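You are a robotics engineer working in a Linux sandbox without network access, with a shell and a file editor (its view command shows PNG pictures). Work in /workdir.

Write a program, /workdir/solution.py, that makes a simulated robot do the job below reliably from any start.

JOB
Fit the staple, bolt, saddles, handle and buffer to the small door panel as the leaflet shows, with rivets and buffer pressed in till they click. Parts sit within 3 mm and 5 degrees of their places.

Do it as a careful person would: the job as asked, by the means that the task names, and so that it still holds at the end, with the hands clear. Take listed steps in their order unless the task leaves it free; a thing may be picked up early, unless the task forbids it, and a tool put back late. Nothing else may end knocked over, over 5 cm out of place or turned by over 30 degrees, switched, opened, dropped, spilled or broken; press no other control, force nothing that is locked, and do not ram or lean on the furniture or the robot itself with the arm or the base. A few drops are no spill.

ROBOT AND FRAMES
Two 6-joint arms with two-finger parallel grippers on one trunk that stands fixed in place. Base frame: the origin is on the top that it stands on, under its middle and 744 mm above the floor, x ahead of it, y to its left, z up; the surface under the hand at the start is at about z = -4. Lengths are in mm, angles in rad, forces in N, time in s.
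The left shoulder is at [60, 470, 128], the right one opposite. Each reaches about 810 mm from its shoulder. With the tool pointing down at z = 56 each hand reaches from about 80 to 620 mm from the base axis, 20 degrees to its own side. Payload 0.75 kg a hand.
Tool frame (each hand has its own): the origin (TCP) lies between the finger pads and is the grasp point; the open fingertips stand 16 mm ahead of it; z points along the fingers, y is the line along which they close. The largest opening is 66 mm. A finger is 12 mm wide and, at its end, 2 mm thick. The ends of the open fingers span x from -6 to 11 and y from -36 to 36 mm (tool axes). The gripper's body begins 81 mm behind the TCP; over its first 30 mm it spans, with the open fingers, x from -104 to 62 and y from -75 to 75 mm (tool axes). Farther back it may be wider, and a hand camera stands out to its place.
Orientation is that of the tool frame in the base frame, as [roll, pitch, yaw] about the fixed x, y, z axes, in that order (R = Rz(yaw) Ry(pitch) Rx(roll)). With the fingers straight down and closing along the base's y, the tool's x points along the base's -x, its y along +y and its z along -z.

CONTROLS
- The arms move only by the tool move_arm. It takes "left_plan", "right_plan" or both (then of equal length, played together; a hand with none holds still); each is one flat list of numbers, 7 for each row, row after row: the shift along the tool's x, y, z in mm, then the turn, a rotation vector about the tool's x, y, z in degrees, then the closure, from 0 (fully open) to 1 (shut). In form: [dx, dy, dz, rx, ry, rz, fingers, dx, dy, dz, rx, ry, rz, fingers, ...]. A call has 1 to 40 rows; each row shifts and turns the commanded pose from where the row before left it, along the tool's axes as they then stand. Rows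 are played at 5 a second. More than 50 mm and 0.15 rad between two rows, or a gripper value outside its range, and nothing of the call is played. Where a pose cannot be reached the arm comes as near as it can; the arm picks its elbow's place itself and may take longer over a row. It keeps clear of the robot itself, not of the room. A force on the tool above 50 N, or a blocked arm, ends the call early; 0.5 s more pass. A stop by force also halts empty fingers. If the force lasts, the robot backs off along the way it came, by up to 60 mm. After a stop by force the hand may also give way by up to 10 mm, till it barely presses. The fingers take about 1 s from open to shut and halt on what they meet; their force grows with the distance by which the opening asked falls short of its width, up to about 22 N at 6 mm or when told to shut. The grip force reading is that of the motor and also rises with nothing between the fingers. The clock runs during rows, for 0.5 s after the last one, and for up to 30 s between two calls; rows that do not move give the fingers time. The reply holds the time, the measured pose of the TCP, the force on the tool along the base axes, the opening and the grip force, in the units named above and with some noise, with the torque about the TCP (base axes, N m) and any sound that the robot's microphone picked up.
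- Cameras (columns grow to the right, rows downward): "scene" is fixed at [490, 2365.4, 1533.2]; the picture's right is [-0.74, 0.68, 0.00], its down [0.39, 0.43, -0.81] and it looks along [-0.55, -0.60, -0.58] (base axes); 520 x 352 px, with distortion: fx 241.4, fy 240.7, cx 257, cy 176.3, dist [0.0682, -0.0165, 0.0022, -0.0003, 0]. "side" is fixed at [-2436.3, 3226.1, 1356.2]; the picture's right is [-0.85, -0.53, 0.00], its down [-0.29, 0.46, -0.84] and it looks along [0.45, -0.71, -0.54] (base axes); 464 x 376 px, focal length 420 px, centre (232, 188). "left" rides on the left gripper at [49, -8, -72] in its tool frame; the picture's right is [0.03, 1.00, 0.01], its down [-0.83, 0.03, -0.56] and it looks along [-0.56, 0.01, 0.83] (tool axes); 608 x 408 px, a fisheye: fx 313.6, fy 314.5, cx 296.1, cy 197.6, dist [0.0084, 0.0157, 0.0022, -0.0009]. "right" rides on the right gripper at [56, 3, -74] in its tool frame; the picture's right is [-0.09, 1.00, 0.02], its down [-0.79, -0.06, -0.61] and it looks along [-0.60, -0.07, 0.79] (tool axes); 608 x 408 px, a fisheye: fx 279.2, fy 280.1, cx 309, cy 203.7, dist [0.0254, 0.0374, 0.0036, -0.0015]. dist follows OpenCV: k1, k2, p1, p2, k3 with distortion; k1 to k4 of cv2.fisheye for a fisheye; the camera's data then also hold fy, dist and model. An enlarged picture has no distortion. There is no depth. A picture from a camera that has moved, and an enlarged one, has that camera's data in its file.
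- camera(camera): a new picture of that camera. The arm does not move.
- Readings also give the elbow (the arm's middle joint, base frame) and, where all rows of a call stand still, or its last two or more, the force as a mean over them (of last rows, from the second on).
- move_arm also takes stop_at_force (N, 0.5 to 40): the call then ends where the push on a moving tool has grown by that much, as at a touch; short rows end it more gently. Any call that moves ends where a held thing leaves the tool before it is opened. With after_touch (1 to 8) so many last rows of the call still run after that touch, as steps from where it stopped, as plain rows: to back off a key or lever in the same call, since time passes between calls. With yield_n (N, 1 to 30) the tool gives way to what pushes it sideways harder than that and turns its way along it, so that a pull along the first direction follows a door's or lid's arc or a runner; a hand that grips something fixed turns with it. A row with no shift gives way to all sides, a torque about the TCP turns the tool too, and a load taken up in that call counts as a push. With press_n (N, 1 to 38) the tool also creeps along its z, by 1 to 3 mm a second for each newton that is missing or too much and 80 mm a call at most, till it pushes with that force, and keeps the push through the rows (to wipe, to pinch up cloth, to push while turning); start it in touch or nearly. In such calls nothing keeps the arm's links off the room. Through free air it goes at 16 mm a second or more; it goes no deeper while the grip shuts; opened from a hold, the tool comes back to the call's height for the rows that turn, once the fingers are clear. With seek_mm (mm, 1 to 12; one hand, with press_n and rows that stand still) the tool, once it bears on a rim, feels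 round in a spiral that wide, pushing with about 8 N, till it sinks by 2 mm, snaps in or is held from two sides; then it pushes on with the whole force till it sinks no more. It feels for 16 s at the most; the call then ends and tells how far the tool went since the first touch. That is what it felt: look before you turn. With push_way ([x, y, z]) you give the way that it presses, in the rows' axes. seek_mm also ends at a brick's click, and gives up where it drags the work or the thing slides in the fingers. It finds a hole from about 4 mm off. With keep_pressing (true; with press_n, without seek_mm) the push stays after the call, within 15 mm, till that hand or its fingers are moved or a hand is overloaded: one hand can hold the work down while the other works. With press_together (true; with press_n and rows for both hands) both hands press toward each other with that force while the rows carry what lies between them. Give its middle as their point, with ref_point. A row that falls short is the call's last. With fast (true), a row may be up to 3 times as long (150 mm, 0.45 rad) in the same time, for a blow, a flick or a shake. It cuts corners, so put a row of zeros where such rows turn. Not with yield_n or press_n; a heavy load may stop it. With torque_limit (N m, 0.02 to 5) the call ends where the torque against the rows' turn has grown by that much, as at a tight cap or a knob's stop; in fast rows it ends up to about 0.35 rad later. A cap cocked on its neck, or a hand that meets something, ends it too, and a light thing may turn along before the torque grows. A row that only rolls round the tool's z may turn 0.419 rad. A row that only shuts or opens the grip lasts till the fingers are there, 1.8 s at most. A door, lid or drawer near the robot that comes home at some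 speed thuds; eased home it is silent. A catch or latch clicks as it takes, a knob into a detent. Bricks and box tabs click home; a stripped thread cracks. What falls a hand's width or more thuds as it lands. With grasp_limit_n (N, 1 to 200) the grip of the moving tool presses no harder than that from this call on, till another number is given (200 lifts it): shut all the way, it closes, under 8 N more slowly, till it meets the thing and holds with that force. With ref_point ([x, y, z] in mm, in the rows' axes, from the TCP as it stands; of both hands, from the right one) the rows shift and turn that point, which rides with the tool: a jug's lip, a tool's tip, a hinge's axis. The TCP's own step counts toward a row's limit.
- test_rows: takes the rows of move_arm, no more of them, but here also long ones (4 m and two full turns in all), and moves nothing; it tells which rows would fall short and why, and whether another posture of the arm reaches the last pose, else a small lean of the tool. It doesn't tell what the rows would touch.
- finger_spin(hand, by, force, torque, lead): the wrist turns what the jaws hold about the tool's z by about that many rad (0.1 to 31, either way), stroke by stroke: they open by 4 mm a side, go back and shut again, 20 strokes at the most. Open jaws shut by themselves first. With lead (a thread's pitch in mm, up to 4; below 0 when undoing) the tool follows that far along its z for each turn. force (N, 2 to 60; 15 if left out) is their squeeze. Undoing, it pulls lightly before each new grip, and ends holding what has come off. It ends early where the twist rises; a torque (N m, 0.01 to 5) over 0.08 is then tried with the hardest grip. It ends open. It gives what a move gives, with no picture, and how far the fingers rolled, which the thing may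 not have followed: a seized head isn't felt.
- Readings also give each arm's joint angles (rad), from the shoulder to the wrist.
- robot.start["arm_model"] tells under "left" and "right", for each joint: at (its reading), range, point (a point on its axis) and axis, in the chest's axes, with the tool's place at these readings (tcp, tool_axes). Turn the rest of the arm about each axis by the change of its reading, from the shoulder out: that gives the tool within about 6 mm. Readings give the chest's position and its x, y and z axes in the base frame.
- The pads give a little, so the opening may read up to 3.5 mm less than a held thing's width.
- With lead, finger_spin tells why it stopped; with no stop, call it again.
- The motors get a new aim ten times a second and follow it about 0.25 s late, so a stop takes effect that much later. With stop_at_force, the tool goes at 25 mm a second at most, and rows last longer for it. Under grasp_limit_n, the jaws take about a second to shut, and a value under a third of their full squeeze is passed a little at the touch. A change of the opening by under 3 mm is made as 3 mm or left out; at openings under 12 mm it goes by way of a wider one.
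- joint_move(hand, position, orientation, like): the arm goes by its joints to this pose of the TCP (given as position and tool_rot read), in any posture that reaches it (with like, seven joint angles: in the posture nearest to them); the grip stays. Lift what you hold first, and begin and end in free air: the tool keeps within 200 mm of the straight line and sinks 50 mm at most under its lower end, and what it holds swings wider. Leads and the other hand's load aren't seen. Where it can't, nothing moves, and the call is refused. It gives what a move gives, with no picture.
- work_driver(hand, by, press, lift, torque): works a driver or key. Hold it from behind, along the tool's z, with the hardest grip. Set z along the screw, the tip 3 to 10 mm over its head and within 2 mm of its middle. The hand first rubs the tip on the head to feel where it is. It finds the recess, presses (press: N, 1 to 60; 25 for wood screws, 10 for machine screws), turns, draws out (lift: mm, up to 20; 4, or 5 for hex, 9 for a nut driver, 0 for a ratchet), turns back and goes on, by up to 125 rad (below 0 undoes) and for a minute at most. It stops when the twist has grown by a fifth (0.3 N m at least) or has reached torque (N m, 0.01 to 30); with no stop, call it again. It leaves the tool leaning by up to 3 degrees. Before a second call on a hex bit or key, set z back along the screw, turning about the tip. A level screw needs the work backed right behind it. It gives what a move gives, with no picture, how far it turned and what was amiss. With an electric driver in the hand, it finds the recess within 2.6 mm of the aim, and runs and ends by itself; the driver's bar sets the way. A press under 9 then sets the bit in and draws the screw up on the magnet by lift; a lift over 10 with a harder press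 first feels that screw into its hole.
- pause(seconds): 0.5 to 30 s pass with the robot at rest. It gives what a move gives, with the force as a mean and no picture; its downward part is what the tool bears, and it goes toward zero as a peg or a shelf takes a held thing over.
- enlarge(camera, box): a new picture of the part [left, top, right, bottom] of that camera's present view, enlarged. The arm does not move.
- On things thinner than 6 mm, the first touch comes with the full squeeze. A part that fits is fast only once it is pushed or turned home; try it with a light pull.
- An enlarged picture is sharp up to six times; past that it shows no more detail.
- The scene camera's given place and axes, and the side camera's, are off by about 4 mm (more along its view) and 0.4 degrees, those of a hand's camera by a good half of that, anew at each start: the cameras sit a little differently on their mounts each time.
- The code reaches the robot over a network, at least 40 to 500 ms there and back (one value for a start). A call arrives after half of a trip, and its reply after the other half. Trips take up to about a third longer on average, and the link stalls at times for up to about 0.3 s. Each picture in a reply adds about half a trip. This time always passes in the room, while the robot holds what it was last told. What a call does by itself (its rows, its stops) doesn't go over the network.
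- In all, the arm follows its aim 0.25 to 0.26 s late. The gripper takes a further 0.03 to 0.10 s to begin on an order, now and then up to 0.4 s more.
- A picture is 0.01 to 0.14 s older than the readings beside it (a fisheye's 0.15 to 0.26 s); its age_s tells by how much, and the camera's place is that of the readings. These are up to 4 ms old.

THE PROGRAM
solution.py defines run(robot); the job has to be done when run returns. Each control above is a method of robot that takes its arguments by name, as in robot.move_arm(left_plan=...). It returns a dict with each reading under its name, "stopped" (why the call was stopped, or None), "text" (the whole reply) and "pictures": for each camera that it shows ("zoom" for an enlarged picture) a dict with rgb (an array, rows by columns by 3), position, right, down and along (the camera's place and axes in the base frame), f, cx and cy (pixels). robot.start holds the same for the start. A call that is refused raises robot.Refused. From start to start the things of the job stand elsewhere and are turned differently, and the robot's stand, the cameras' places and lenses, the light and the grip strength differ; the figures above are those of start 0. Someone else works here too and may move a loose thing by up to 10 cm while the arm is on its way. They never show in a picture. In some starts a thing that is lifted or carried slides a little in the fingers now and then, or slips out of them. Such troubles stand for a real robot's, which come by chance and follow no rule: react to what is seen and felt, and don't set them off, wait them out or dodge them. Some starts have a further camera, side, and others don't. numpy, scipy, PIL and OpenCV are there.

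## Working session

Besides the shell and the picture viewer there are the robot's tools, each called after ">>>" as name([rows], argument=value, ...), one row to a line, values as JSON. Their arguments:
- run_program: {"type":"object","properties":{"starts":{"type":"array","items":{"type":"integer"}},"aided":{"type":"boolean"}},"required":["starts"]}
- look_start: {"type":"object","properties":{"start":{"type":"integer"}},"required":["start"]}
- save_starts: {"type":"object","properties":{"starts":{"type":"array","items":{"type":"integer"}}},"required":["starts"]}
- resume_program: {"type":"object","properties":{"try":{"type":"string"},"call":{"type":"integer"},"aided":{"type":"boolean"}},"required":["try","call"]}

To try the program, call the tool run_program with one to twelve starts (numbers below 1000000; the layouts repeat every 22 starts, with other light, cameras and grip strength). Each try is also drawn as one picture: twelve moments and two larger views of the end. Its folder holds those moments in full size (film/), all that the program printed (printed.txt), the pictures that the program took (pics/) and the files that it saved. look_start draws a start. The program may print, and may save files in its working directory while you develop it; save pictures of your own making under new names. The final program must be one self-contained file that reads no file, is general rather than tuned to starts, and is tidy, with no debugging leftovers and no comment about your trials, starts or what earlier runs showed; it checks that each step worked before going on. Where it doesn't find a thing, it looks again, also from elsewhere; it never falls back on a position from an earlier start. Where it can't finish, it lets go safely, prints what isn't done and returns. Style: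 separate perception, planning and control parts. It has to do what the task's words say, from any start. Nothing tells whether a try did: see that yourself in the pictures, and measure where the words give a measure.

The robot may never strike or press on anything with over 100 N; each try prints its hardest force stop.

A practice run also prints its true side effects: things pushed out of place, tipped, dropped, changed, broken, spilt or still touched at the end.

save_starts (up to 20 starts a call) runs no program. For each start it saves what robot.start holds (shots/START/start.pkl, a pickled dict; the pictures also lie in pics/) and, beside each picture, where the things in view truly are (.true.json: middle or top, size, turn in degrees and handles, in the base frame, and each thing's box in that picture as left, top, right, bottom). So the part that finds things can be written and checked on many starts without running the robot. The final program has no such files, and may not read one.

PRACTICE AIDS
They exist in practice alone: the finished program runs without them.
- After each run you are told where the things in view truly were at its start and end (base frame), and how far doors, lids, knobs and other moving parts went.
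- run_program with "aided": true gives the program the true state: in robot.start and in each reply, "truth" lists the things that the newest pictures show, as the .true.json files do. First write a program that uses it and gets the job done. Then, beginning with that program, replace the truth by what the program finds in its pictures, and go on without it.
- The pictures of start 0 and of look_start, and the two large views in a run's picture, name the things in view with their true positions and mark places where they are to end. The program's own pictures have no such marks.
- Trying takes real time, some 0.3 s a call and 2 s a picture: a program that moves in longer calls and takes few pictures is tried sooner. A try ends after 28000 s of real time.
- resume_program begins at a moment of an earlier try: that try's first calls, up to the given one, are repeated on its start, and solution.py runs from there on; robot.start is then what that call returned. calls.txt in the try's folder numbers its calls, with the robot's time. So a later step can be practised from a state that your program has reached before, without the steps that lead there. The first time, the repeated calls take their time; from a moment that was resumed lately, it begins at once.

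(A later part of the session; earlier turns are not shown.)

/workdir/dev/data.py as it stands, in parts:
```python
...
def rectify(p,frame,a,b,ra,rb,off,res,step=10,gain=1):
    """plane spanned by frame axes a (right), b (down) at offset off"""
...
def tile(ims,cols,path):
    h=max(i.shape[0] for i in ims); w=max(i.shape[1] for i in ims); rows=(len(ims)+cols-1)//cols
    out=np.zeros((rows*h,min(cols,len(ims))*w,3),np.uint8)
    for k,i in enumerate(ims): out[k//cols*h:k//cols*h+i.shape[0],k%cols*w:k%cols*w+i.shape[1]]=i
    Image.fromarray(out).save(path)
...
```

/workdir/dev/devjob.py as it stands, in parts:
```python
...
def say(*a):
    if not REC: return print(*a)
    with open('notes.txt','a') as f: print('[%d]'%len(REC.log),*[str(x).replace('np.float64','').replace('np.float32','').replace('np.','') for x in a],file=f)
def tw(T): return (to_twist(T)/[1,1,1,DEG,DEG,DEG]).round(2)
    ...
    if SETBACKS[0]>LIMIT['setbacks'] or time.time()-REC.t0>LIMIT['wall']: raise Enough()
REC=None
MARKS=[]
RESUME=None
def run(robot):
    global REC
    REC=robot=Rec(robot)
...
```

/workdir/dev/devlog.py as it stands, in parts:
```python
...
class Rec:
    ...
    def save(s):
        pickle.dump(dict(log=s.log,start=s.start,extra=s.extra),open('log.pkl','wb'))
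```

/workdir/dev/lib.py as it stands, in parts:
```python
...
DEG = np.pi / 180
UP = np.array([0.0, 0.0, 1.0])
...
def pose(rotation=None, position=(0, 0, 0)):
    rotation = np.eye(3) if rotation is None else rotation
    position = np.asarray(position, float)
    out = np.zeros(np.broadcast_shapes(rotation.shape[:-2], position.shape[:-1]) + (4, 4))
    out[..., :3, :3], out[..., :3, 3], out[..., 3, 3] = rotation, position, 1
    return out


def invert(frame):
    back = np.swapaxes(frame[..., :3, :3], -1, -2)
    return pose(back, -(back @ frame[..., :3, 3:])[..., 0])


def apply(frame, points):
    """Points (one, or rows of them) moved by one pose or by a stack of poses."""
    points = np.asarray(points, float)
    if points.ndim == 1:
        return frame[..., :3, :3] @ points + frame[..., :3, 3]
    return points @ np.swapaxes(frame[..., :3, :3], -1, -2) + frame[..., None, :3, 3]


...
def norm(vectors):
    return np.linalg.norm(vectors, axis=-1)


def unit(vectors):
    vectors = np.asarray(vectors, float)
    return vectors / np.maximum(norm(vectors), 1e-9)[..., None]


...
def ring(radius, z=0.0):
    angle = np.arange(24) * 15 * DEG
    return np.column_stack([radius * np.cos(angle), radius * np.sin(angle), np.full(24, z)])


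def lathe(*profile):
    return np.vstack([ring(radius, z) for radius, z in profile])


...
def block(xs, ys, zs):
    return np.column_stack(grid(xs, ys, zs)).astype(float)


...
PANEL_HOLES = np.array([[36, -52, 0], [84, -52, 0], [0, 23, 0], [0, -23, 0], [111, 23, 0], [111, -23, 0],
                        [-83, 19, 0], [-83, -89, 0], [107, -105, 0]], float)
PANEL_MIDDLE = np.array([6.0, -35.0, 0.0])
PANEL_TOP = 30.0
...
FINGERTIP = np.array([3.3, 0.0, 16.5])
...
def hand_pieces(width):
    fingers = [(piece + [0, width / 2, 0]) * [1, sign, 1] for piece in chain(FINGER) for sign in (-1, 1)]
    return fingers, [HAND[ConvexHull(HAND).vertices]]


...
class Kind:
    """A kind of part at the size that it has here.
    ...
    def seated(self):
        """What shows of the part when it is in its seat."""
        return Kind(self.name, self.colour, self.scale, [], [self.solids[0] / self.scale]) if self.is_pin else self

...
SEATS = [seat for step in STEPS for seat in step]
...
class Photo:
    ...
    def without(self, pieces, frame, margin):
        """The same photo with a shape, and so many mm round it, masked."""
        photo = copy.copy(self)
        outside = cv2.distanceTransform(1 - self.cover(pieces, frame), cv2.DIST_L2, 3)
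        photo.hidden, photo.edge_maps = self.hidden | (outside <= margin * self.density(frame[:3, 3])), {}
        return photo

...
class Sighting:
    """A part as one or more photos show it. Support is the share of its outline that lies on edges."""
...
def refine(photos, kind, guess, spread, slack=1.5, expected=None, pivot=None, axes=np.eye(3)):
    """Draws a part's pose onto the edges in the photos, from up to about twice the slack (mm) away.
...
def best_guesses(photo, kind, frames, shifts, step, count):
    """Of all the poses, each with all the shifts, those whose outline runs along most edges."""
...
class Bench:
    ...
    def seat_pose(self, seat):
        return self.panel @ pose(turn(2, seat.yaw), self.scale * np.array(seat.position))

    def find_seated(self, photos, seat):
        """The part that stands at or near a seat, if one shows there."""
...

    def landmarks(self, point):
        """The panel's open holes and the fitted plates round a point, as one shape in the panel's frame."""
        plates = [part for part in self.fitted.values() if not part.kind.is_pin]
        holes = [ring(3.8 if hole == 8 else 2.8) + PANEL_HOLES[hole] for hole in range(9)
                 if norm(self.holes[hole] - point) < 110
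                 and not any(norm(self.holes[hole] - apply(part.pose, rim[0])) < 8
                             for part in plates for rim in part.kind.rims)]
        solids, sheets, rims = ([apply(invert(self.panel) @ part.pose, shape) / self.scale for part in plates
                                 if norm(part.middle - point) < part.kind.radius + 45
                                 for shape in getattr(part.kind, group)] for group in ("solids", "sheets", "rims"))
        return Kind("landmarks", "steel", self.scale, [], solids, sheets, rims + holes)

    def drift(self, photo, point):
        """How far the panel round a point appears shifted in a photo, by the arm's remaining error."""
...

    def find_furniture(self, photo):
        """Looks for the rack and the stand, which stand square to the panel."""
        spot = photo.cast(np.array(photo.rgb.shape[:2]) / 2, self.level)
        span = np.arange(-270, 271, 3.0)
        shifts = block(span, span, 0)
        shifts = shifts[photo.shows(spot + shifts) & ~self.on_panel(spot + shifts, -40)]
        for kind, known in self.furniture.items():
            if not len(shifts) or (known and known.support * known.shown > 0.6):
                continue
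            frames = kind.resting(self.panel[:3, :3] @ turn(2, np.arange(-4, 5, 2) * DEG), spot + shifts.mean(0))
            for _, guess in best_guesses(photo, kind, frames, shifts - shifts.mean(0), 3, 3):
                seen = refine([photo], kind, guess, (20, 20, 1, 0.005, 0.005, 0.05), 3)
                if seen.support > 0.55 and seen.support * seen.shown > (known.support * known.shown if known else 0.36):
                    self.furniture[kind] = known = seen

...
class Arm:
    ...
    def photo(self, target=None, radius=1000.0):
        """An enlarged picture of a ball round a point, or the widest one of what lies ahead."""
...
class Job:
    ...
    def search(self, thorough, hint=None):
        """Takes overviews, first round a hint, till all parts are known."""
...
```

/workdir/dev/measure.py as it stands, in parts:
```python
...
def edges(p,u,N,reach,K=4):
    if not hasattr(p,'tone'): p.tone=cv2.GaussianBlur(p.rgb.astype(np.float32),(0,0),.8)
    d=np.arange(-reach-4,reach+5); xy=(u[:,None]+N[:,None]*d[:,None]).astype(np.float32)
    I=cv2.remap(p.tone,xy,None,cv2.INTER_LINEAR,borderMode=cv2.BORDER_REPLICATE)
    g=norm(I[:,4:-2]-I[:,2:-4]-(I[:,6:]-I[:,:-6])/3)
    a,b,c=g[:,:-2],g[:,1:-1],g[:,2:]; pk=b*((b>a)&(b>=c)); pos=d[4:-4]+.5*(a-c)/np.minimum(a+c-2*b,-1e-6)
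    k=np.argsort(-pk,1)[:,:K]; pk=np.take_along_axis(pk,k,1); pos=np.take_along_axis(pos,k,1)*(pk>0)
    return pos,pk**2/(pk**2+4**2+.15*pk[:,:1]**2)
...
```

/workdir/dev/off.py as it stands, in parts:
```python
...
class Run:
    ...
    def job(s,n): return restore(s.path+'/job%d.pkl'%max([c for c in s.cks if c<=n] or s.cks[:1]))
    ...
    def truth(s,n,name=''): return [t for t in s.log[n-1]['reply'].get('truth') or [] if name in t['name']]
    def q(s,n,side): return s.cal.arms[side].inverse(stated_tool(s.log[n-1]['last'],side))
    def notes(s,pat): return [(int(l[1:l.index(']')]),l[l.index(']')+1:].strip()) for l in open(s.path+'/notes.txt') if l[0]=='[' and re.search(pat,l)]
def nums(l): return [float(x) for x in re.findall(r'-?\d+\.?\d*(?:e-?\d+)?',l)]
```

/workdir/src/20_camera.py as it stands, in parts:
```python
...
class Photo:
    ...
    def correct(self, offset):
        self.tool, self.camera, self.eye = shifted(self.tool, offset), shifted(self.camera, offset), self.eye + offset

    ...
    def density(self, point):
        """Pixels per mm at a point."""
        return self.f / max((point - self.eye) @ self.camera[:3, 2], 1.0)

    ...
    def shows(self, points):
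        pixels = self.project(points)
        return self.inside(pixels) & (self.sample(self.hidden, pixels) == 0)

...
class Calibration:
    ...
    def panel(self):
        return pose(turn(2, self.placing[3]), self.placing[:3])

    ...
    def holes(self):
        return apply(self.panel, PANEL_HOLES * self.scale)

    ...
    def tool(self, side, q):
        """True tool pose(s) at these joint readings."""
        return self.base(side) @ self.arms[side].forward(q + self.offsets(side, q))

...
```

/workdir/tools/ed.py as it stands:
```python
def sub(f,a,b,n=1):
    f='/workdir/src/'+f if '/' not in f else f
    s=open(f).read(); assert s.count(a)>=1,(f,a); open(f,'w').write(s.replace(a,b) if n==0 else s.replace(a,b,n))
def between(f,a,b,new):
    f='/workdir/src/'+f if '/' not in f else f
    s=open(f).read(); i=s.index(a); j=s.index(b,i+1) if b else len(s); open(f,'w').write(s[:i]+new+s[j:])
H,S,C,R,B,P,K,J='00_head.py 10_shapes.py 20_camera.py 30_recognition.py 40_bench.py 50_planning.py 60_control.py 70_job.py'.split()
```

View /tmp/m.jpg

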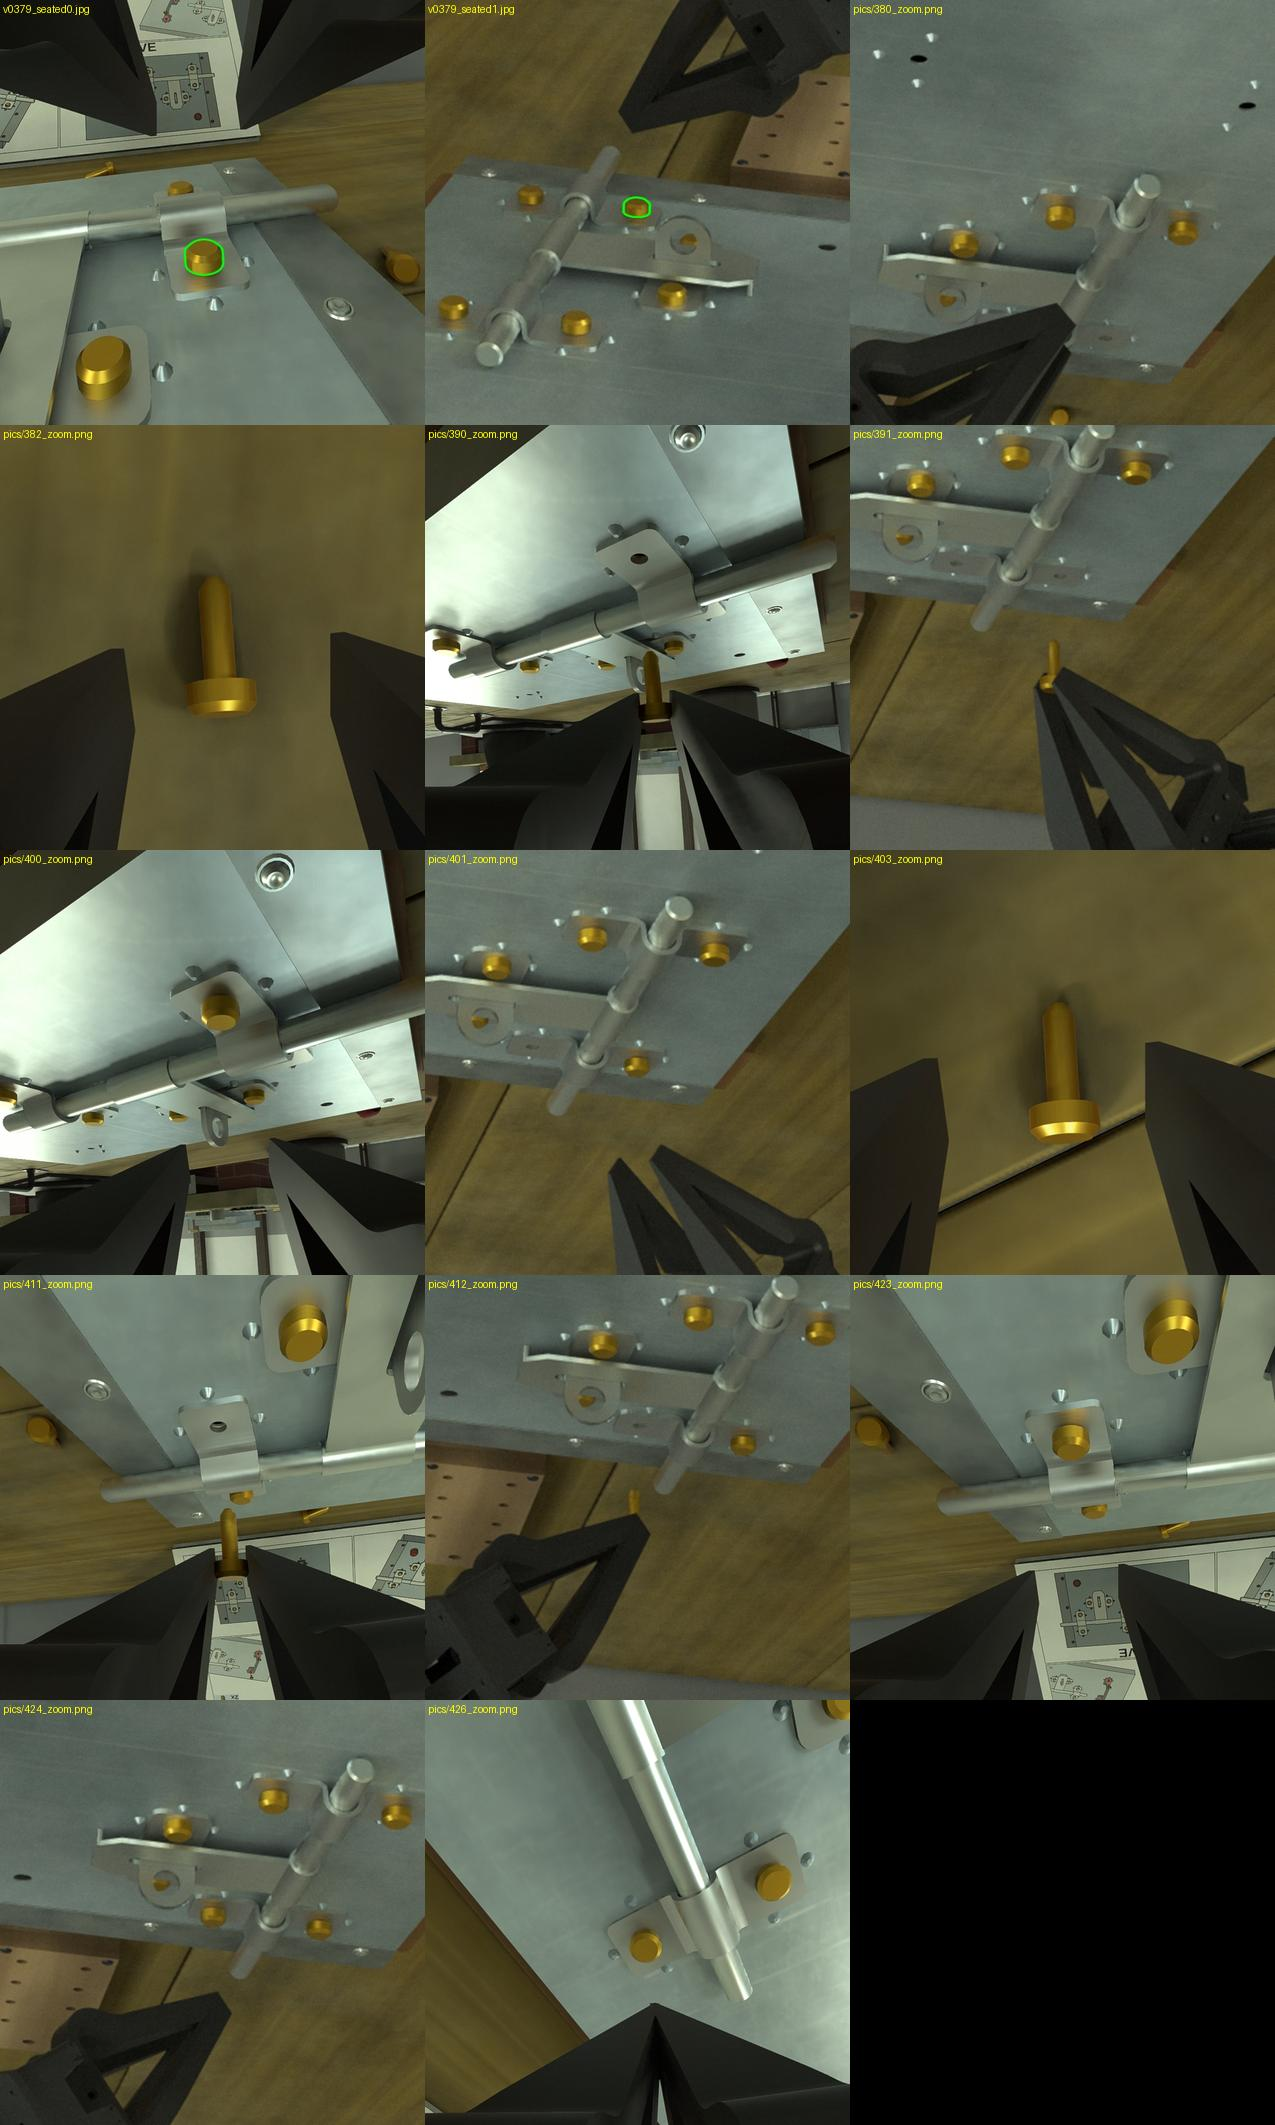

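```bash
cd /workdir; cat > /tmp/a.py <<'E'
import sys; sys.path.insert(0,'/workdir/dev')
from off import *
R=Run(24,11); B=R.job(400).bench
for e in R.log[381:402]:
    if e['name']=='move_arm':
        r=e['reply']; T=R.cal.tool('right',R.q(e['n'],'right')); print(e['n'],len(list(e['args'].values())[0])//7,apply(invert(B.panel)@T,FINGERTIP),r.get('right_mean force',r['right_contact_force']),r.get('heard',''))
for n in (381,402,419): print(n,[(t['name'][-5:],np.round(t['centre'],1).tolist(),t.get('yaw')) for t in R.truth(n) if 'centre' in t and t['name'][-4:] in('ddle','bolt','anel')])
tile([R[n].rgb for n in (402,419)],2,'/tmp/m.jpg')
E
python3 /tmp/a.py
```

```text
382 7 [ 0.49 24.87 22.91] [0.41, 0.3, 0.79] 
383 4 [-0.1  25.17 13.81] [0.04, -0.27, 1.04] 
384 3 [ 1.55 24.65 13.38] [1.73, 2.15, -0.19] 
385 6 [ 1.26 26.06  8.42] [0.03, 0.15, 1.08] 
386 6 [ 1.47 25.99  7.92] [0.41, 0.4, 9.09] 
387 5 [ 1.16 26.06  7.72] [2.0, 1.3, 12.13] 
388 5 [ 1.14 25.92  7.73] [1.02, 0.72, 12.11] 
389 5 [ 1.24 25.93  7.53] [2.02, 2.59, 15.91] 
390 5 [ 1.26 25.92  7.53] [1.53, 1.38, 16.1] 
391 5 [ 1.25 25.94  7.42] [-0.01, 0.32, 17.88] 
392 5 [ 1.4  25.83  7.34] [0.89, 1.48, 19.26] 
393 5 [ 1.7  25.98  7.23] [1.21, 1.32, 21.38] 
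394 5 [ 1.75 25.88  7.15] [2.05, 2.09, 23.79] 
395 5 [ 1.85 25.89  6.95] [1.38, 1.11, 24.49] 
396 5 [ 1.82 25.85  6.86] [1.75, 1.94, 25.46] 
397 5 [ 2.02 25.87  6.66] [2.61, 2.63, 28.16] 
398 5 [ 2.05 25.51  6.19] [1.4, 1.89, 29.36] snap
399 8 [ 1.85 26.06  7.16] [-1.9, -0.2, 2.3] 
400 6 [ 0.86 26.22 45.14] [0.2, 0.8, -1.2] 
401 6 [ -1.33 -22.    44.88] [-2.27, -3.35, -0.34] 
381 [(' bolt', [328.0, -98.0, 29.0], -96.0), ('addle', [370.0, -39.0, 29.0], -96.0), ('addle', [359.0, -146.0, 29.0], -96.0), ('panel', [337.0, -37.0, 13.0], -96.0)]
402 [(' bolt', [327.0, -98.0, 29.0], -96.0), ('addle', [370.0, -40.0, 29.0], -96.0), ('addle', [354.0, -152.0, 38.0], -116.0), ('panel', [337.0, -37.0, 13.0], -96.0)]
419 [(' bolt', [327.0, -98.0, 29.0], -96.0), ('addle', [370.0, -40.0, 29.0], -96.0), ('addle', [354.0, -152.0, 38.0], -115.0), ('panel', [336.0, -38.0, 13.0], -96.0)]
```

View /tmp/m.jpg

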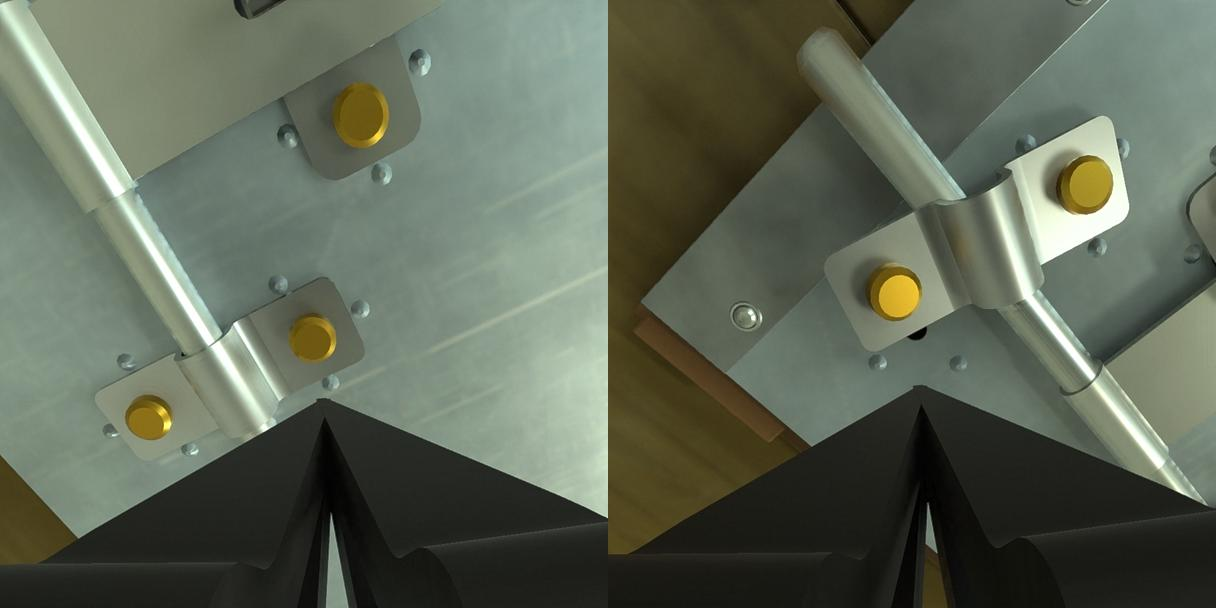

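```bash
cd /workdir; cat > /tmp/a.py <<'E'
import sys; sys.path.insert(0,'/workdir/dev')
from off import *
R=Run(24,8); B=R.job(0).bench; S=pose(B.panel[:3,:3]*B.scale,B.panel[:3,3]); print(B.scale)
ph=[R[e['n']] for e in R.Z[:16]]
ph.sort(key=lambda p:-p.shows(apply(S,block(np.arange(-150,160,20),np.arange(-130,60,20),0))).mean()*p.density(B.panel[:3,3])**.3*unit(p.eye-B.panel[:3,3])[2])
Image.fromarray(rectify(ph[0],S,0,1,(-165,170),(-145,75),0,4,step=20)).save('/tmp/m.jpg',quality=92)
ims=[]
n=[n for n,l in R.notes(' held')][1]; p=R[n-1]; B=R.job(n).bench; p.correct(-B.drift(p,B.holes[0])); 
for pt in [(36,-52+15.7,1),(36,-52-15.7,1),(23.3,-52,1)]:
    c=apply(S,np.array(pt)); d=unit(c-p.eye); x=unit(np.cross(d,UP)); F=pose(np.array([x,np.cross(d,x),d]).T*B.scale,c); print(np.arcsin(-d[2])/DEG)
    ims.append(rectify(p,F,0,1,(-6,6),(-6,6),0,30,step=1,gain=1.3))
tile(ims,3,'/tmp/m2.jpg')
E
python3 /tmp/a.py
```

```text
1.056527459267646
34.940607542195046
44.744858160737515
40.85948720987603
```

View /tmp/m.jpg

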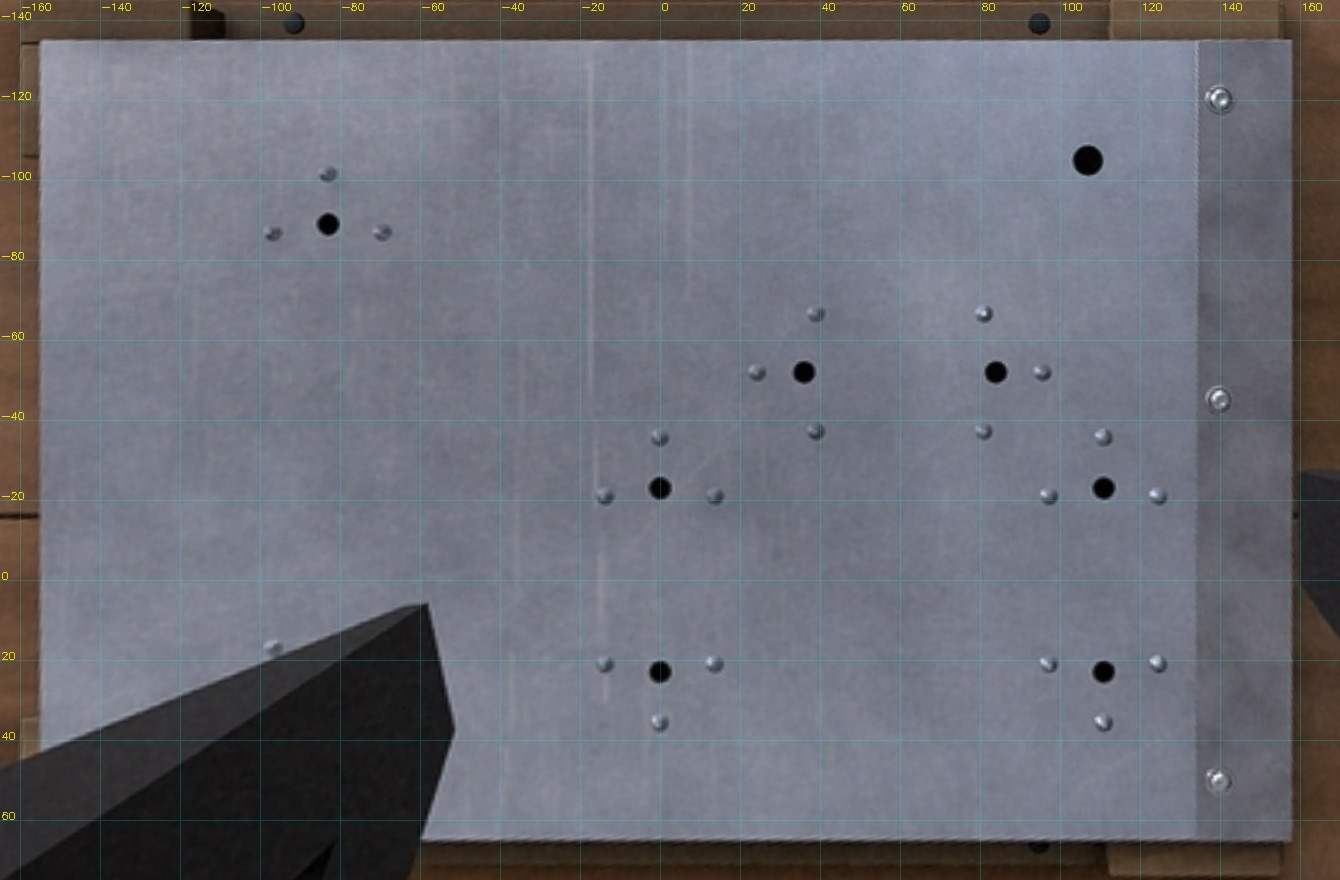

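View /tmp/m2.jpg

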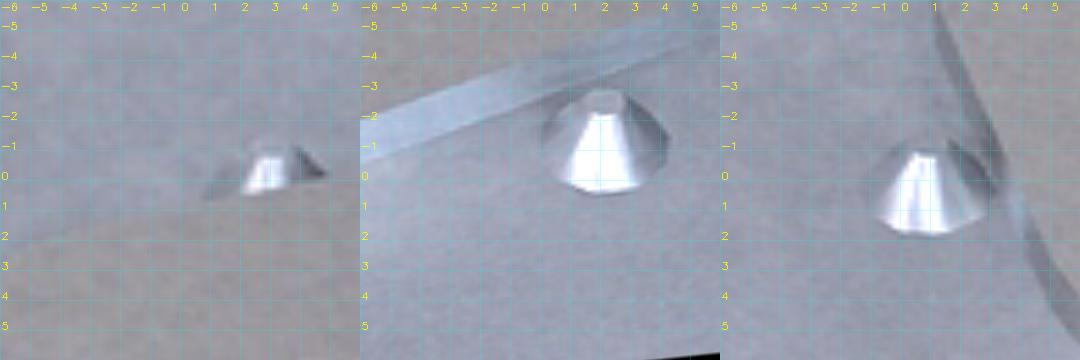

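```bash
cd /workdir; cat > /tmp/e.py <<'E'
import sys; sys.path.insert(0,'/workdir/tools')
from ed import *
sub(S,'''PANEL_MIDDLE =''','''PANEL_PIPS = np.vstack([block((24.3, 95.7), -52, 0), block((39, 81), (-66.7, -37.3), 0),
                        block((0, 111), (-35.7, 35.7), 0), block((-13.7, 13.7, 97.3, 124.7), (-21, 21), 0),
                        block(-83, (-101.7, 31.7), 0), block((-96.7, -69.3), (-87, 17), 0)])
# Loops round its three screws, and short stretches of its edges.
PANEL_MARKS = ([ring(3.2) + [140, y, 0] for y in (-120, -45, 50)]
               + [block((x, x + 3), y, 0) for x in range(-145, 155, 29) for y in (-135, 65)]
               + [block(x, (y, y + 3), 0) for x in (-155, 158) for y in range(-125, 60, 29)])
PANEL_MIDDLE =''')
between(B,'    def landmarks','    def find_furniture','''    def landmarks(self, photo, point):
        """The fixed features of the panel that a photo shows round a point, as one shape."""
        solids = [lathe((2.2, 0), (0.6, 2.2)) + pip for pip in PANEL_PIPS]
        solids += [part.kind.solids[0] / self.scale + seat.position + 0.5 * UP for seat, part in self.fitted.items()
                   if part.kind.is_pin]
        covered = [apply(part.pose, rim.mean(0)) for part in self.fitted.values() for rim in part.kind.rims]
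        rims = PANEL_MARKS + [ring(3.8 if hole == 8 else 2.8) + PANEL_HOLES[hole] for hole in range(9)
                              if all(norm(self.holes[hole] - spot) > 8 for spot in covered)]

        def shown(shapes):
            centres = apply(self.panel, self.scale * np.array([shape.mean(0) for shape in shapes]))
            return list(itertools.compress(shapes, photo.shows(centres) & (norm(centres - point) < 130))) or shapes[:1]

        return Kind("landmarks", "steel", self.scale, [], shown(solids), rims=shown(rims))

    def drift(self, photo, point):
        """How far the panel round a point appears shifted in a photo, by the arm's remaining error."""
        marks = self.landmarks(photo, point)
        shifts = block(np.arange(-4, 4.1, 0.5), np.arange(-4, 4.1, 0.5), 0) @ photo.camera[:3, :3].T
        guesses = [guess for _, guess in best_guesses(photo, marks, self.panel[None], shifts, 0.7, 1)]
        seen = max((refine([photo], marks, guess, (1, 1, 1, 0.003, 0.003, 0.004), 0.8, self.panel, point)
                    for guess in guesses + [self.panel]), key=lambda seen: seen.support)
        MARKS.append(Sighting(marks, self.panel, seen.support, seen.shown))  #DEV
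        return (apply(seen.pose @ invert(self.panel), point) - point) * (seen.support > 0.25)

''')
E
python3 /tmp/e.py; cat > tools/build.py <<'E'
#!/usr/bin/env python3
"""build.py [extra.py…|lib]: joins src/*.py into dev/lib.py and solution.py. Lines that end in #DEV are kept only with extras."""
import glob,sys,re
full='\n\n'.join(open(f).read().strip('\n')+'\n' for f in sorted(glob.glob('/workdir/src/*.py')))
code=re.sub(r'.*#DEV\n','',full)
open('/workdir/dev/lib.py','w').write(full+'\nMARKS=[]\nsay=shot=lambda *a:None\n')
if len(sys.argv)>1 and sys.argv[1]=='lib': sys.exit()
open('/workdir/solution.py','w').write((full if sys.argv[1:] else code)+''.join('\n\n'+open(f).read() for f in sys.argv[1:]))
E
python3 tools/build.py lib; sed -i 's/    if not REC: return print(\*a)/    if not REC: return VERBOSE and print(*a)/; s/^REC=None/REC=VERBOSE=None/' dev/devjob.py
cat > dev/t_drift.py <<'E'
import sys; sys.path.insert(0,'/workdir/dev')
from off import *
for k in map(int,sys.argv[2:]):
    R=Run(int(sys.argv[1]),k); moves=R.notes(r'\] move .* True'); print('start',k)
    for n,l in R.notes(' seated'):
        m=[x for x in moves if x[0]<n][-1]
        if l.split()[1]!=m[1].split()[1] or any(m[0]<c<n for c in R.cks): continue
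        seat=SEATS[int(m[1].split()[2])]; B=R.job(n-1).bench; kind=B.kinds[seat.name]; F=B.seat_pose(seat)
        a=R[n-1]; ph=[a,R[n].without(sum(hand_pieces(a.width),[]),a.tool,1.5)]; o=''
        for p in ph:
            d=B.drift(p.without(kind.seated.pieces,F,0.3),F[:3,3]); p.correct(-d); o+=' %s %4.1f %4.1f %4.1f (%.2f)'%(p.side[0],*d,lib.MARKS[-1].support)
        s=B.find_seated(ph,seat)
        print(n,seat.name[:3],o,s and '| %4.1f %4.1f %4.1f'%tuple(tw(invert(F)@s.pose)[:3]),'| %4.1f %4.1f %4.1f'%tuple(nums(l)[:3]))
E
OMP_NUM_THREADS=1 python3 dev/t_drift.py 24 11 8 4
```

```text
start 11
93 sta  r  0.2  0.1 -0.1 (0.79) l -0.4  1.1 -0.4 (0.47) |  0.1  0.1 -0.2 |  0.1  0.3  0.9
116 riv  r  1.1  0.4 -0.2 (0.59) l  0.7  1.4 -0.9 (0.45) | -0.8 -0.2  1.9 |  0.1  0.3  2.1
137 riv  r  0.5  0.9 -0.0 (0.68) l -0.2  0.3 -1.1 (0.44) | -0.6 -0.3  1.0 |  0.1  0.1  2.1
224 bol  l  0.8 -0.1  0.1 (0.61) r  0.9 -0.9 -0.7 (0.67) | -0.6 -2.8 -0.1 | -0.7 -2.6  0.6
252 sad  r  1.0  0.8 -0.0 (0.78) l  0.2  1.0 -0.5 (0.42) | -0.2  0.2 -0.1 | -1.6  1.0 -0.2
276 sad  r  1.3  0.6  0.1 (0.69) l  0.4  0.6 -0.8 (0.41) |  0.4  0.4 -0.3 | -1.6  1.3 -0.2
317 riv  r  0.5  0.1  0.1 (0.68) l  0.4 -0.1 -0.8 (0.47) |  0.1 -0.1  1.3 |  1.5  0.6 -0.1
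337 riv  r  0.2 -0.1  0.1 (0.60) l  0.5  0.2 -0.7 (0.37) |  0.5 -0.3  1.6 |  0.0 -0.0  0.8
357 riv  r  0.9  0.1  0.2 (0.55) l  0.3  0.3 -0.3 (0.42) | -0.2 -0.0  1.1 | -1.1 -2.1  1.4
379 riv  r  0.5 -0.4  0.4 (0.59) l  0.1  0.1 -0.3 (0.42) | -0.0  0.1  1.1 | -1.3 -0.1  1.2
576 riv  r  0.5  0.2 -0.1 (0.56) l -0.1  0.4 -0.7 (0.39) | -0.3 -0.1  1.2 | -2.8  0.2  1.3
906 riv  r  0.3 -0.8 -0.0 (0.53) l  0.4 -0.2  0.1 (0.39) | -0.3  0.0  1.2 | -2.4  0.1  2.0
start 8
162 sta  r -0.2  0.1  0.6 (0.75) l  0.5  0.5 -0.8 (0.51) | -0.4  0.3 -0.1 | -0.5  0.3  0.4
180 riv  r -1.0  0.1  0.0 (0.52) l  0.6  0.3 -0.7 (0.52) | -0.3 -0.1  1.6 | -0.7  0.0  1.8
202 riv  r  0.2  0.5  0.3 (0.60) l  0.4  0.4 -0.8 (0.48) | -0.3 -0.2  1.3 | -0.7  0.5  1.6
268 bol  l -0.3  0.4 -0.1 (0.67) r  0.6 -0.9 -0.9 (0.65) |  1.9  0.2  0.7 |  1.1  0.2  1.2
294 sad  r -0.4 -0.2  0.1 (0.71) l  0.3  0.3 -1.0 (0.44) |  0.4  0.1  0.6 |  0.7  0.1  0.0
317 sad  r  0.1  0.0  0.1 (0.66) l -0.0  1.0  0.2 (0.43) |  0.3 -0.1 -0.4 | -0.1  0.5  0.2
342 riv  r -1.0  0.4  0.5 (0.75) l  0.6  0.2 -0.7 (0.45) | -0.3 -0.2  1.6 | -0.7  0.3  0.9
367 riv  r -1.1  0.3  0.3 (0.55) l  0.5 -0.5 -1.1 (0.48) |  0.1 -0.3  1.5 | -0.5  0.6  1.5
392 riv  r -0.2  0.8  0.6 (0.54) l  0.2  0.8  0.1 (0.50) | -0.1 -0.1  1.1 | -0.8 -0.3  1.8
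412 riv  r -1.4  1.0  0.3 (0.44) l -0.2  1.2  0.0 (0.45) |  0.2  0.5  0.9 | -0.7  0.2  1.6
587 han  l -0.2 -0.2  0.2 (0.73) r  0.9 -0.7 -1.7 (0.49) |  0.1 -0.1  0.1 |  0.4  0.0  0.4
622 riv  l -0.3 -0.4 -0.6 (0.52) r  0.8 -0.8 -1.5 (0.55) | -0.2 -0.2  1.5 |  0.6  0.7  1.7
648 riv  r -0.8  0.7 -0.1 (0.50) l  0.1  0.4 -0.3 (0.66) | -0.2 -0.1  1.4 | -0.6  0.5  1.7
706 buf  r -0.6  0.7 -0.2 (0.49) l  0.3  1.0 -0.4 (0.47) | -0.7  0.0  1.2 | -0.1  0.2  0.8
start 4
85 sta  r -0.3 -0.1 -0.0 (0.74) l -0.9  0.4 -0.8 (0.53) | -0.3 -0.1 -0.0 | -0.2  0.1  0.7
107 riv  r  0.5  0.8 -0.2 (0.47) l -0.6  0.6 -1.1 (0.49) | -0.6 -0.2  1.8 | -0.0 -0.2  2.0
135 riv  r  0.5  0.7 -0.1 (0.53) l -0.8  0.6 -1.1 (0.53) | -1.6 -0.5  0.4 | -1.4 -0.1  1.0
184 bol  l  0.9  0.7  0.0 (0.73) r  0.1 -0.2 -0.7 (0.62) |  2.0 -0.1  0.5 |  1.5 -0.1  1.3
206 sad  r  1.4  0.8  0.2 (0.69) l -0.1  0.5 -1.2 (0.52) |  0.3  0.2  0.1 |  0.5  0.2  0.6
225 sad  r  0.9  1.0 -0.1 (0.62) l -0.3  0.9 -0.9 (0.46) |  0.3  0.2 -0.1 |  0.2  0.6  0.8
246 riv  l  1.0 -0.6  0.2 (0.59) r  1.1 -1.2 -0.9 (0.54) |  0.1 -0.0  1.3 | -0.7  0.4  2.4
265 riv  r  0.4 -0.2  0.7 (0.48) l  0.1 -0.2 -0.9 (0.51) |  0.1 -0.0  1.5 | -0.1  0.4  2.0
291 riv  r  0.2 -0.5 -0.2 (0.51) l -0.7 -0.1 -0.3 (0.52) | -0.4 -0.1  1.1 | -0.8 -0.6  2.2
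327 riv  l  1.3 -0.8  0.6 (0.55) r  0.6 -0.9 -0.6 (0.42) | -0.0  0.4  0.7 | -0.4  0.1  2.1
398 han  l  0.6 -0.5 -0.1 (0.77) r  0.9 -0.8 -1.1 (0.52) | -0.0 -0.1  0.1 |  0.3 -0.4  0.9
438 riv  l -0.0 -0.7 -0.1 (0.53) r  0.3 -1.1 -1.0 (0.53) | -0.1 -0.2  1.4 | -0.2  0.3  2.1
471 riv  r  0.8 -0.2  0.2 (0.53) l -0.5  0.1 -0.0 (0.62) |  0.0 -0.1  1.4 |  0.9  0.3  2.2
552 buf  r  0.3 -1.0  0.1 (0.50) l -0.2  1.1 -0.3 (0.54) | -0.1  0.4  1.3 | -0.2  0.2  1.6
```

```bash
cd /workdir; cat > dev/stats.py <<'E'
import sys; sys.path.insert(0,'/workdir/dev')
from off import *
import collections
r=int(sys.argv[1]); S=collections.defaultdict(list)
for k in sorted(int(d.split('start')[1]) for d in glob.glob('/workdir/runs/%03d_start*'%r)):
    N=[(int(l[1:l.index(']')]),l[l.index(']')+1:].strip()) for l in open('/workdir/runs/%03d_start%d/notes.txt'%(r,k)) if l[0]=='[']; kind=None
    for i,(n,l) in enumerate(N):
        v=nums(l); w=l.split()
        if w[0]=='move': kind=w[1][:3]+('' if w[4]=='True' else '-'); first=True
        if w[0]=='pick': S['pick sup '+kind[:3]].append((v[4],k,n))
        if w[0]=='at': S['grip z '+kind[:3]].append((v[2],k,n)); S['grip xy'].append((norm(np.array(v[:2])),k,n))
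        if w[0]=='held': S['held sup '+kind[:3]].append((v[6],k,n)); S['held rot '+kind].append((v[4],k,n))
        if w[0]=='down' and v[3]<0 and (kind[:3] not in('buf',) or v[3]==-1): S['down z '+kind].append((v[2],k,n))
        if w[0]=='down' and v[3]>0: S['stage1'].append((v[2]-v[3],k,n))
        if w[0]=='down': S['down xy '+kind].append((norm(np.array(v[:2])),k,n))
        if w[0]=='settle': S['settle n'].append((v[0],k,n)); S['settle xy'].append((norm(np.array(v[1:3])),k,n))
        if w[0]=='press': S['press F'].append((v[1],k,n)); S['press xy'].append((norm(np.array(v[2:4])),k,n))
        if w[0]=='seated': S['seat d '+w[1][:3]].append((v[6],k,n)); S['seat sup '+w[1][:3]].append((v[7],k,n))
        if w[0]=='drift': S['drift'].append((norm(np.array(v[:3])),k,n)); S['drift sup'].append((v[3],k,n))
for a in sorted(S):
    if sys.argv[2:] and not re.search(sys.argv[2],a): continue
    x=sorted(S[a]); v=[t[0] for t in x]; f=lambda t:'%.2f@%d:%d'%t
    print('%-14s n=%-3d'%(a,len(v)),np.percentile(v,[10,50,90]),'lo',*map(f,x[:2]),*(['hi',*map(f,x[-3:])] if 'sup' not in a else []))
E
python3 dev/stats.py 24 'pick|grip|held|down|stage|settle|press'; cat > /tmp/a.py <<'E'
import sys; sys.path.insert(0,'/workdir/dev')
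from off import *
ims=[]
for k in range(11):
    R=Run(24,k)
    for n,l in R.notes('no longer'):
        m=[x for x in R.notes(r'\] move') if x[0]<n][-1][1]; w=m.split(); p=np.array(nums(m)[2:5])
        T=[t for e in R.Z if n<=e['n']<n+6 for t in R.truth(e['n'],{'bolt':'hasp'}.get(w[1],w[1]))]; t=min(T,key=lambda t:norm(t['centre']-p)) if T else None
        print(k,n,w[1],p.round(),t and (t['centre']-p).round()); ims.append(cv2.resize(R[n].rgb,(300,300),interpolation=cv2.INTER_AREA))
tile(ims,4,'/tmp/m.jpg')
E
python3 /tmp/a.py
```

```text
down xy bol    n=19  [0.49 1.25 2.04] lo 0.36@1:244 0.42@6:344 hi 2.04@10:218 2.07@11:205 3.25@4:165
down xy buf    n=14  [0.21 0.46 1.25] lo 0.21@8:702 0.21@4:547 hi 0.95@9:655 1.38@5:655 1.64@5:654
down xy han    n=11  [0.72 1.18 2.36] lo 0.72@4:394 0.72@6:657 hi 1.40@3:434 2.36@10:543 7.79@10:461
down xy riv    n=186 [0.22 0.76 1.77] lo 0.00@11:332 0.06@1:486 hi 9.15@6:241 13.36@11:902 13.49@11:901
down xy sad    n=23  [0.2  0.59 1.17] lo 0.09@2:215 0.16@7:293 hi 1.19@11:272 1.76@1:271 1.84@11:248
down xy sta    n=13  [0.23 0.64 1.11] lo 0.14@7:99 0.20@6:89 hi 0.95@1:120 1.15@3:110 2.03@5:111
down z bol     n=19  [0.56 1.32 4.64] lo -1.98@9:198 0.43@1:244 hi 4.45@10:201 5.40@4:165 5.51@10:218
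down z buf     n=5   [-0.46  0.14  0.59] lo -0.46@1:746 -0.46@4:548 hi 0.14@9:699 0.16@8:702 0.87@5:655
down z han     n=11  [-0.74  0.06  1.29] lo -0.87@1:561 -0.74@10:543 hi 0.54@10:573 1.29@4:394 2.87@10:461
down z riv     n=77  [0.33 1.06 2.46] lo -1.03@6:282 -0.98@11:333 hi 3.39@4:323 3.45@6:257 4.98@9:561
down z sad     n=23  [-0.11  0.52  0.95] lo -0.91@11:272 -0.70@3:244 hi 0.95@2:215 1.02@1:281 1.85@1:271
down z sta     n=13  [0.34 0.63 1.04] lo -0.07@9:92 0.33@7:99 hi 1.02@10:120 1.04@6:198 1.30@8:158
grip xy        n=194 [0.29 0.79 1.81] lo 0.05@6:487 0.07@3:119 hi 20.76@10:525 25.99@10:485 29.48@10:503
grip z bol     n=14  [-0.25  0.47  1.64] lo -0.41@5:232 -0.30@5:248 hi 1.29@7:211 1.79@11:178 4.99@8:241
grip z buf     n=8   [-0.35  0.41  0.99] lo -0.40@4:526 -0.33@8:680 hi 0.69@8:693 0.84@5:628 1.33@5:642
grip z han     n=14  [-16.02  -1.     0.92] lo -20.62@10:503 -17.16@10:485 hi 0.03@7:468 1.30@5:506 10.02@10:431
grip z riv     n=121 [-0.3   0.24  0.73] lo -1.19@1:408 -1.06@1:360 hi 1.30@5:406 1.33@5:312 2.31@7:547
grip z sad     n=22  [-0.69  0.09  1.49] lo -0.96@11:235 -0.86@7:282 hi 1.53@3:215 1.60@5:270 1.99@6:404
grip z sta     n=15  [-2.71 -0.41  0.97] lo -4.43@6:148 -3.91@6:168 hi 0.94@6:74 0.99@7:90 2.17@6:189
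held rot bol   n=22  [-0.95 -0.11  0.32] lo -1.39@8:256 -1.30@11:183 hi 0.32@10:194 0.33@4:162 0.65@4:170
held rot bol-  n=2   [-0.16  0.23  0.63] lo -0.26@5:236 0.73@7:201 hi -0.26@5:236 0.73@7:201
held rot buf   n=9   [-1.15 -0.11  0.37] lo -2.08@5:647 -0.92@1:741 hi 0.25@9:660 0.33@9:680 0.51@4:544
held rot buf-  n=3   [-0.16  0.03  0.26] lo -0.21@8:684 0.03@4:530 hi -0.21@8:684 0.03@4:530 0.32@5:632
held rot han   n=18  [-0.04  0.11  0.39] lo -2.59@10:467 -0.07@9:508 hi 0.39@3:429 0.39@10:436 11.78@10:530
held rot riv   n=112 [-1.05 -0.03  1.15] lo -3.71@9:408 -3.05@8:377 hi 2.44@5:169 4.11@1:480 35.31@1:339
held rot riv-  n=38  [-13.67  -0.32   2.24] lo -41.10@3:572 -33.17@3:471 hi 4.08@4:448 5.25@5:528 32.15@7:551
held rot sad   n=24  [-0.46 -0.12  0.15] lo -0.56@10:273 -0.50@2:231 hi 0.16@11:264 0.18@4:217 0.40@5:295
held rot sta   n=13  [-0.63  0.29  0.93] lo -0.87@4:72 -0.72@2:103 hi 0.82@3:103 0.96@1:111 0.98@5:105
held sup bol   n=24  [0.48 0.62 0.67] lo 0.38@9:188 0.39@8:246
held sup buf   n=12  [0.71 0.76 0.81] lo 0.70@1:741 0.71@5:632
held sup han   n=18  [0.57 0.76 0.8 ] lo 0.41@10:530 0.43@10:533
held sup riv   n=150 [0.55 0.68 0.8 ] lo 0.43@5:528 0.46@3:572
held sup sad   n=24  [0.44 0.57 0.65] lo 0.38@6:363 0.41@2:207
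held sup sta   n=13  [0.55 0.61 0.7 ] lo 0.54@10:116 0.55@9:89
pick sup bol   n=18  [0.52 0.76 0.82] lo 0.43@5:217 0.51@8:237
pick sup buf   n=8   [0.63 0.69 0.72] lo 0.58@4:536 0.65@8:690
pick sup han   n=14  [0.69 0.76 0.82] lo 0.68@9:500 0.69@7:463
pick sup riv   n=128 [0.56 0.65 0.73] lo 0.45@1:356 0.46@1:567
pick sup sad   n=23  [0.69 0.81 0.85] lo 0.39@2:221 0.64@10:241
pick sup sta   n=15  [0.68 0.85 0.88] lo 0.62@6:138 0.66@1:102
press F        n=78  [ 5.78 11.95 43.99] lo 1.70@11:424 3.40@5:484 hi 46.20@1:719 47.40@4:517 47.40@5:468
press xy       n=78  [0.33 0.7  1.56] lo 0.19@4:149 0.21@9:614 hi 1.92@5:444 2.08@5:671 2.69@11:424
settle n       n=460 [1. 2. 7.] lo 1.00@0:93 1.00@0:112 hi 7.00@11:621 7.00@11:652 7.00@11:900
settle xy      n=460 [0.2  0.49 0.85] lo 0.04@6:280 0.06@2:214 hi 13.25@10:502 15.22@6:240 16.21@6:225
stage1         n=110 [-0.39  1.06  6.13] lo -4.02@6:113 -3.74@4:286 hi 7.22@6:226 7.30@9:268 7.33@9:550
1 313 rivet [ 429. -288.   -1.] [83. 23. -0.]
3 89 staple [ 332. -248.    6.] [-44.  52.   0.]
3 477 rivet [ 360. -220.   -3.] [-45.  -1.  -0.]
5 262 saddle [  84. -106.    3.] [-4. -2.  1.]
6 382 saddle [  29. -258.   -3.] [-82.  17.  -0.]
7 227 bolt [121.   1.   0.] [-26. -79.   1.]
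7 507 rivet [140.  40.  -2.] [44. -3.  1.]
10 260 saddle [ 457. -243.   -3.] [-50. -33.  -0.]
```

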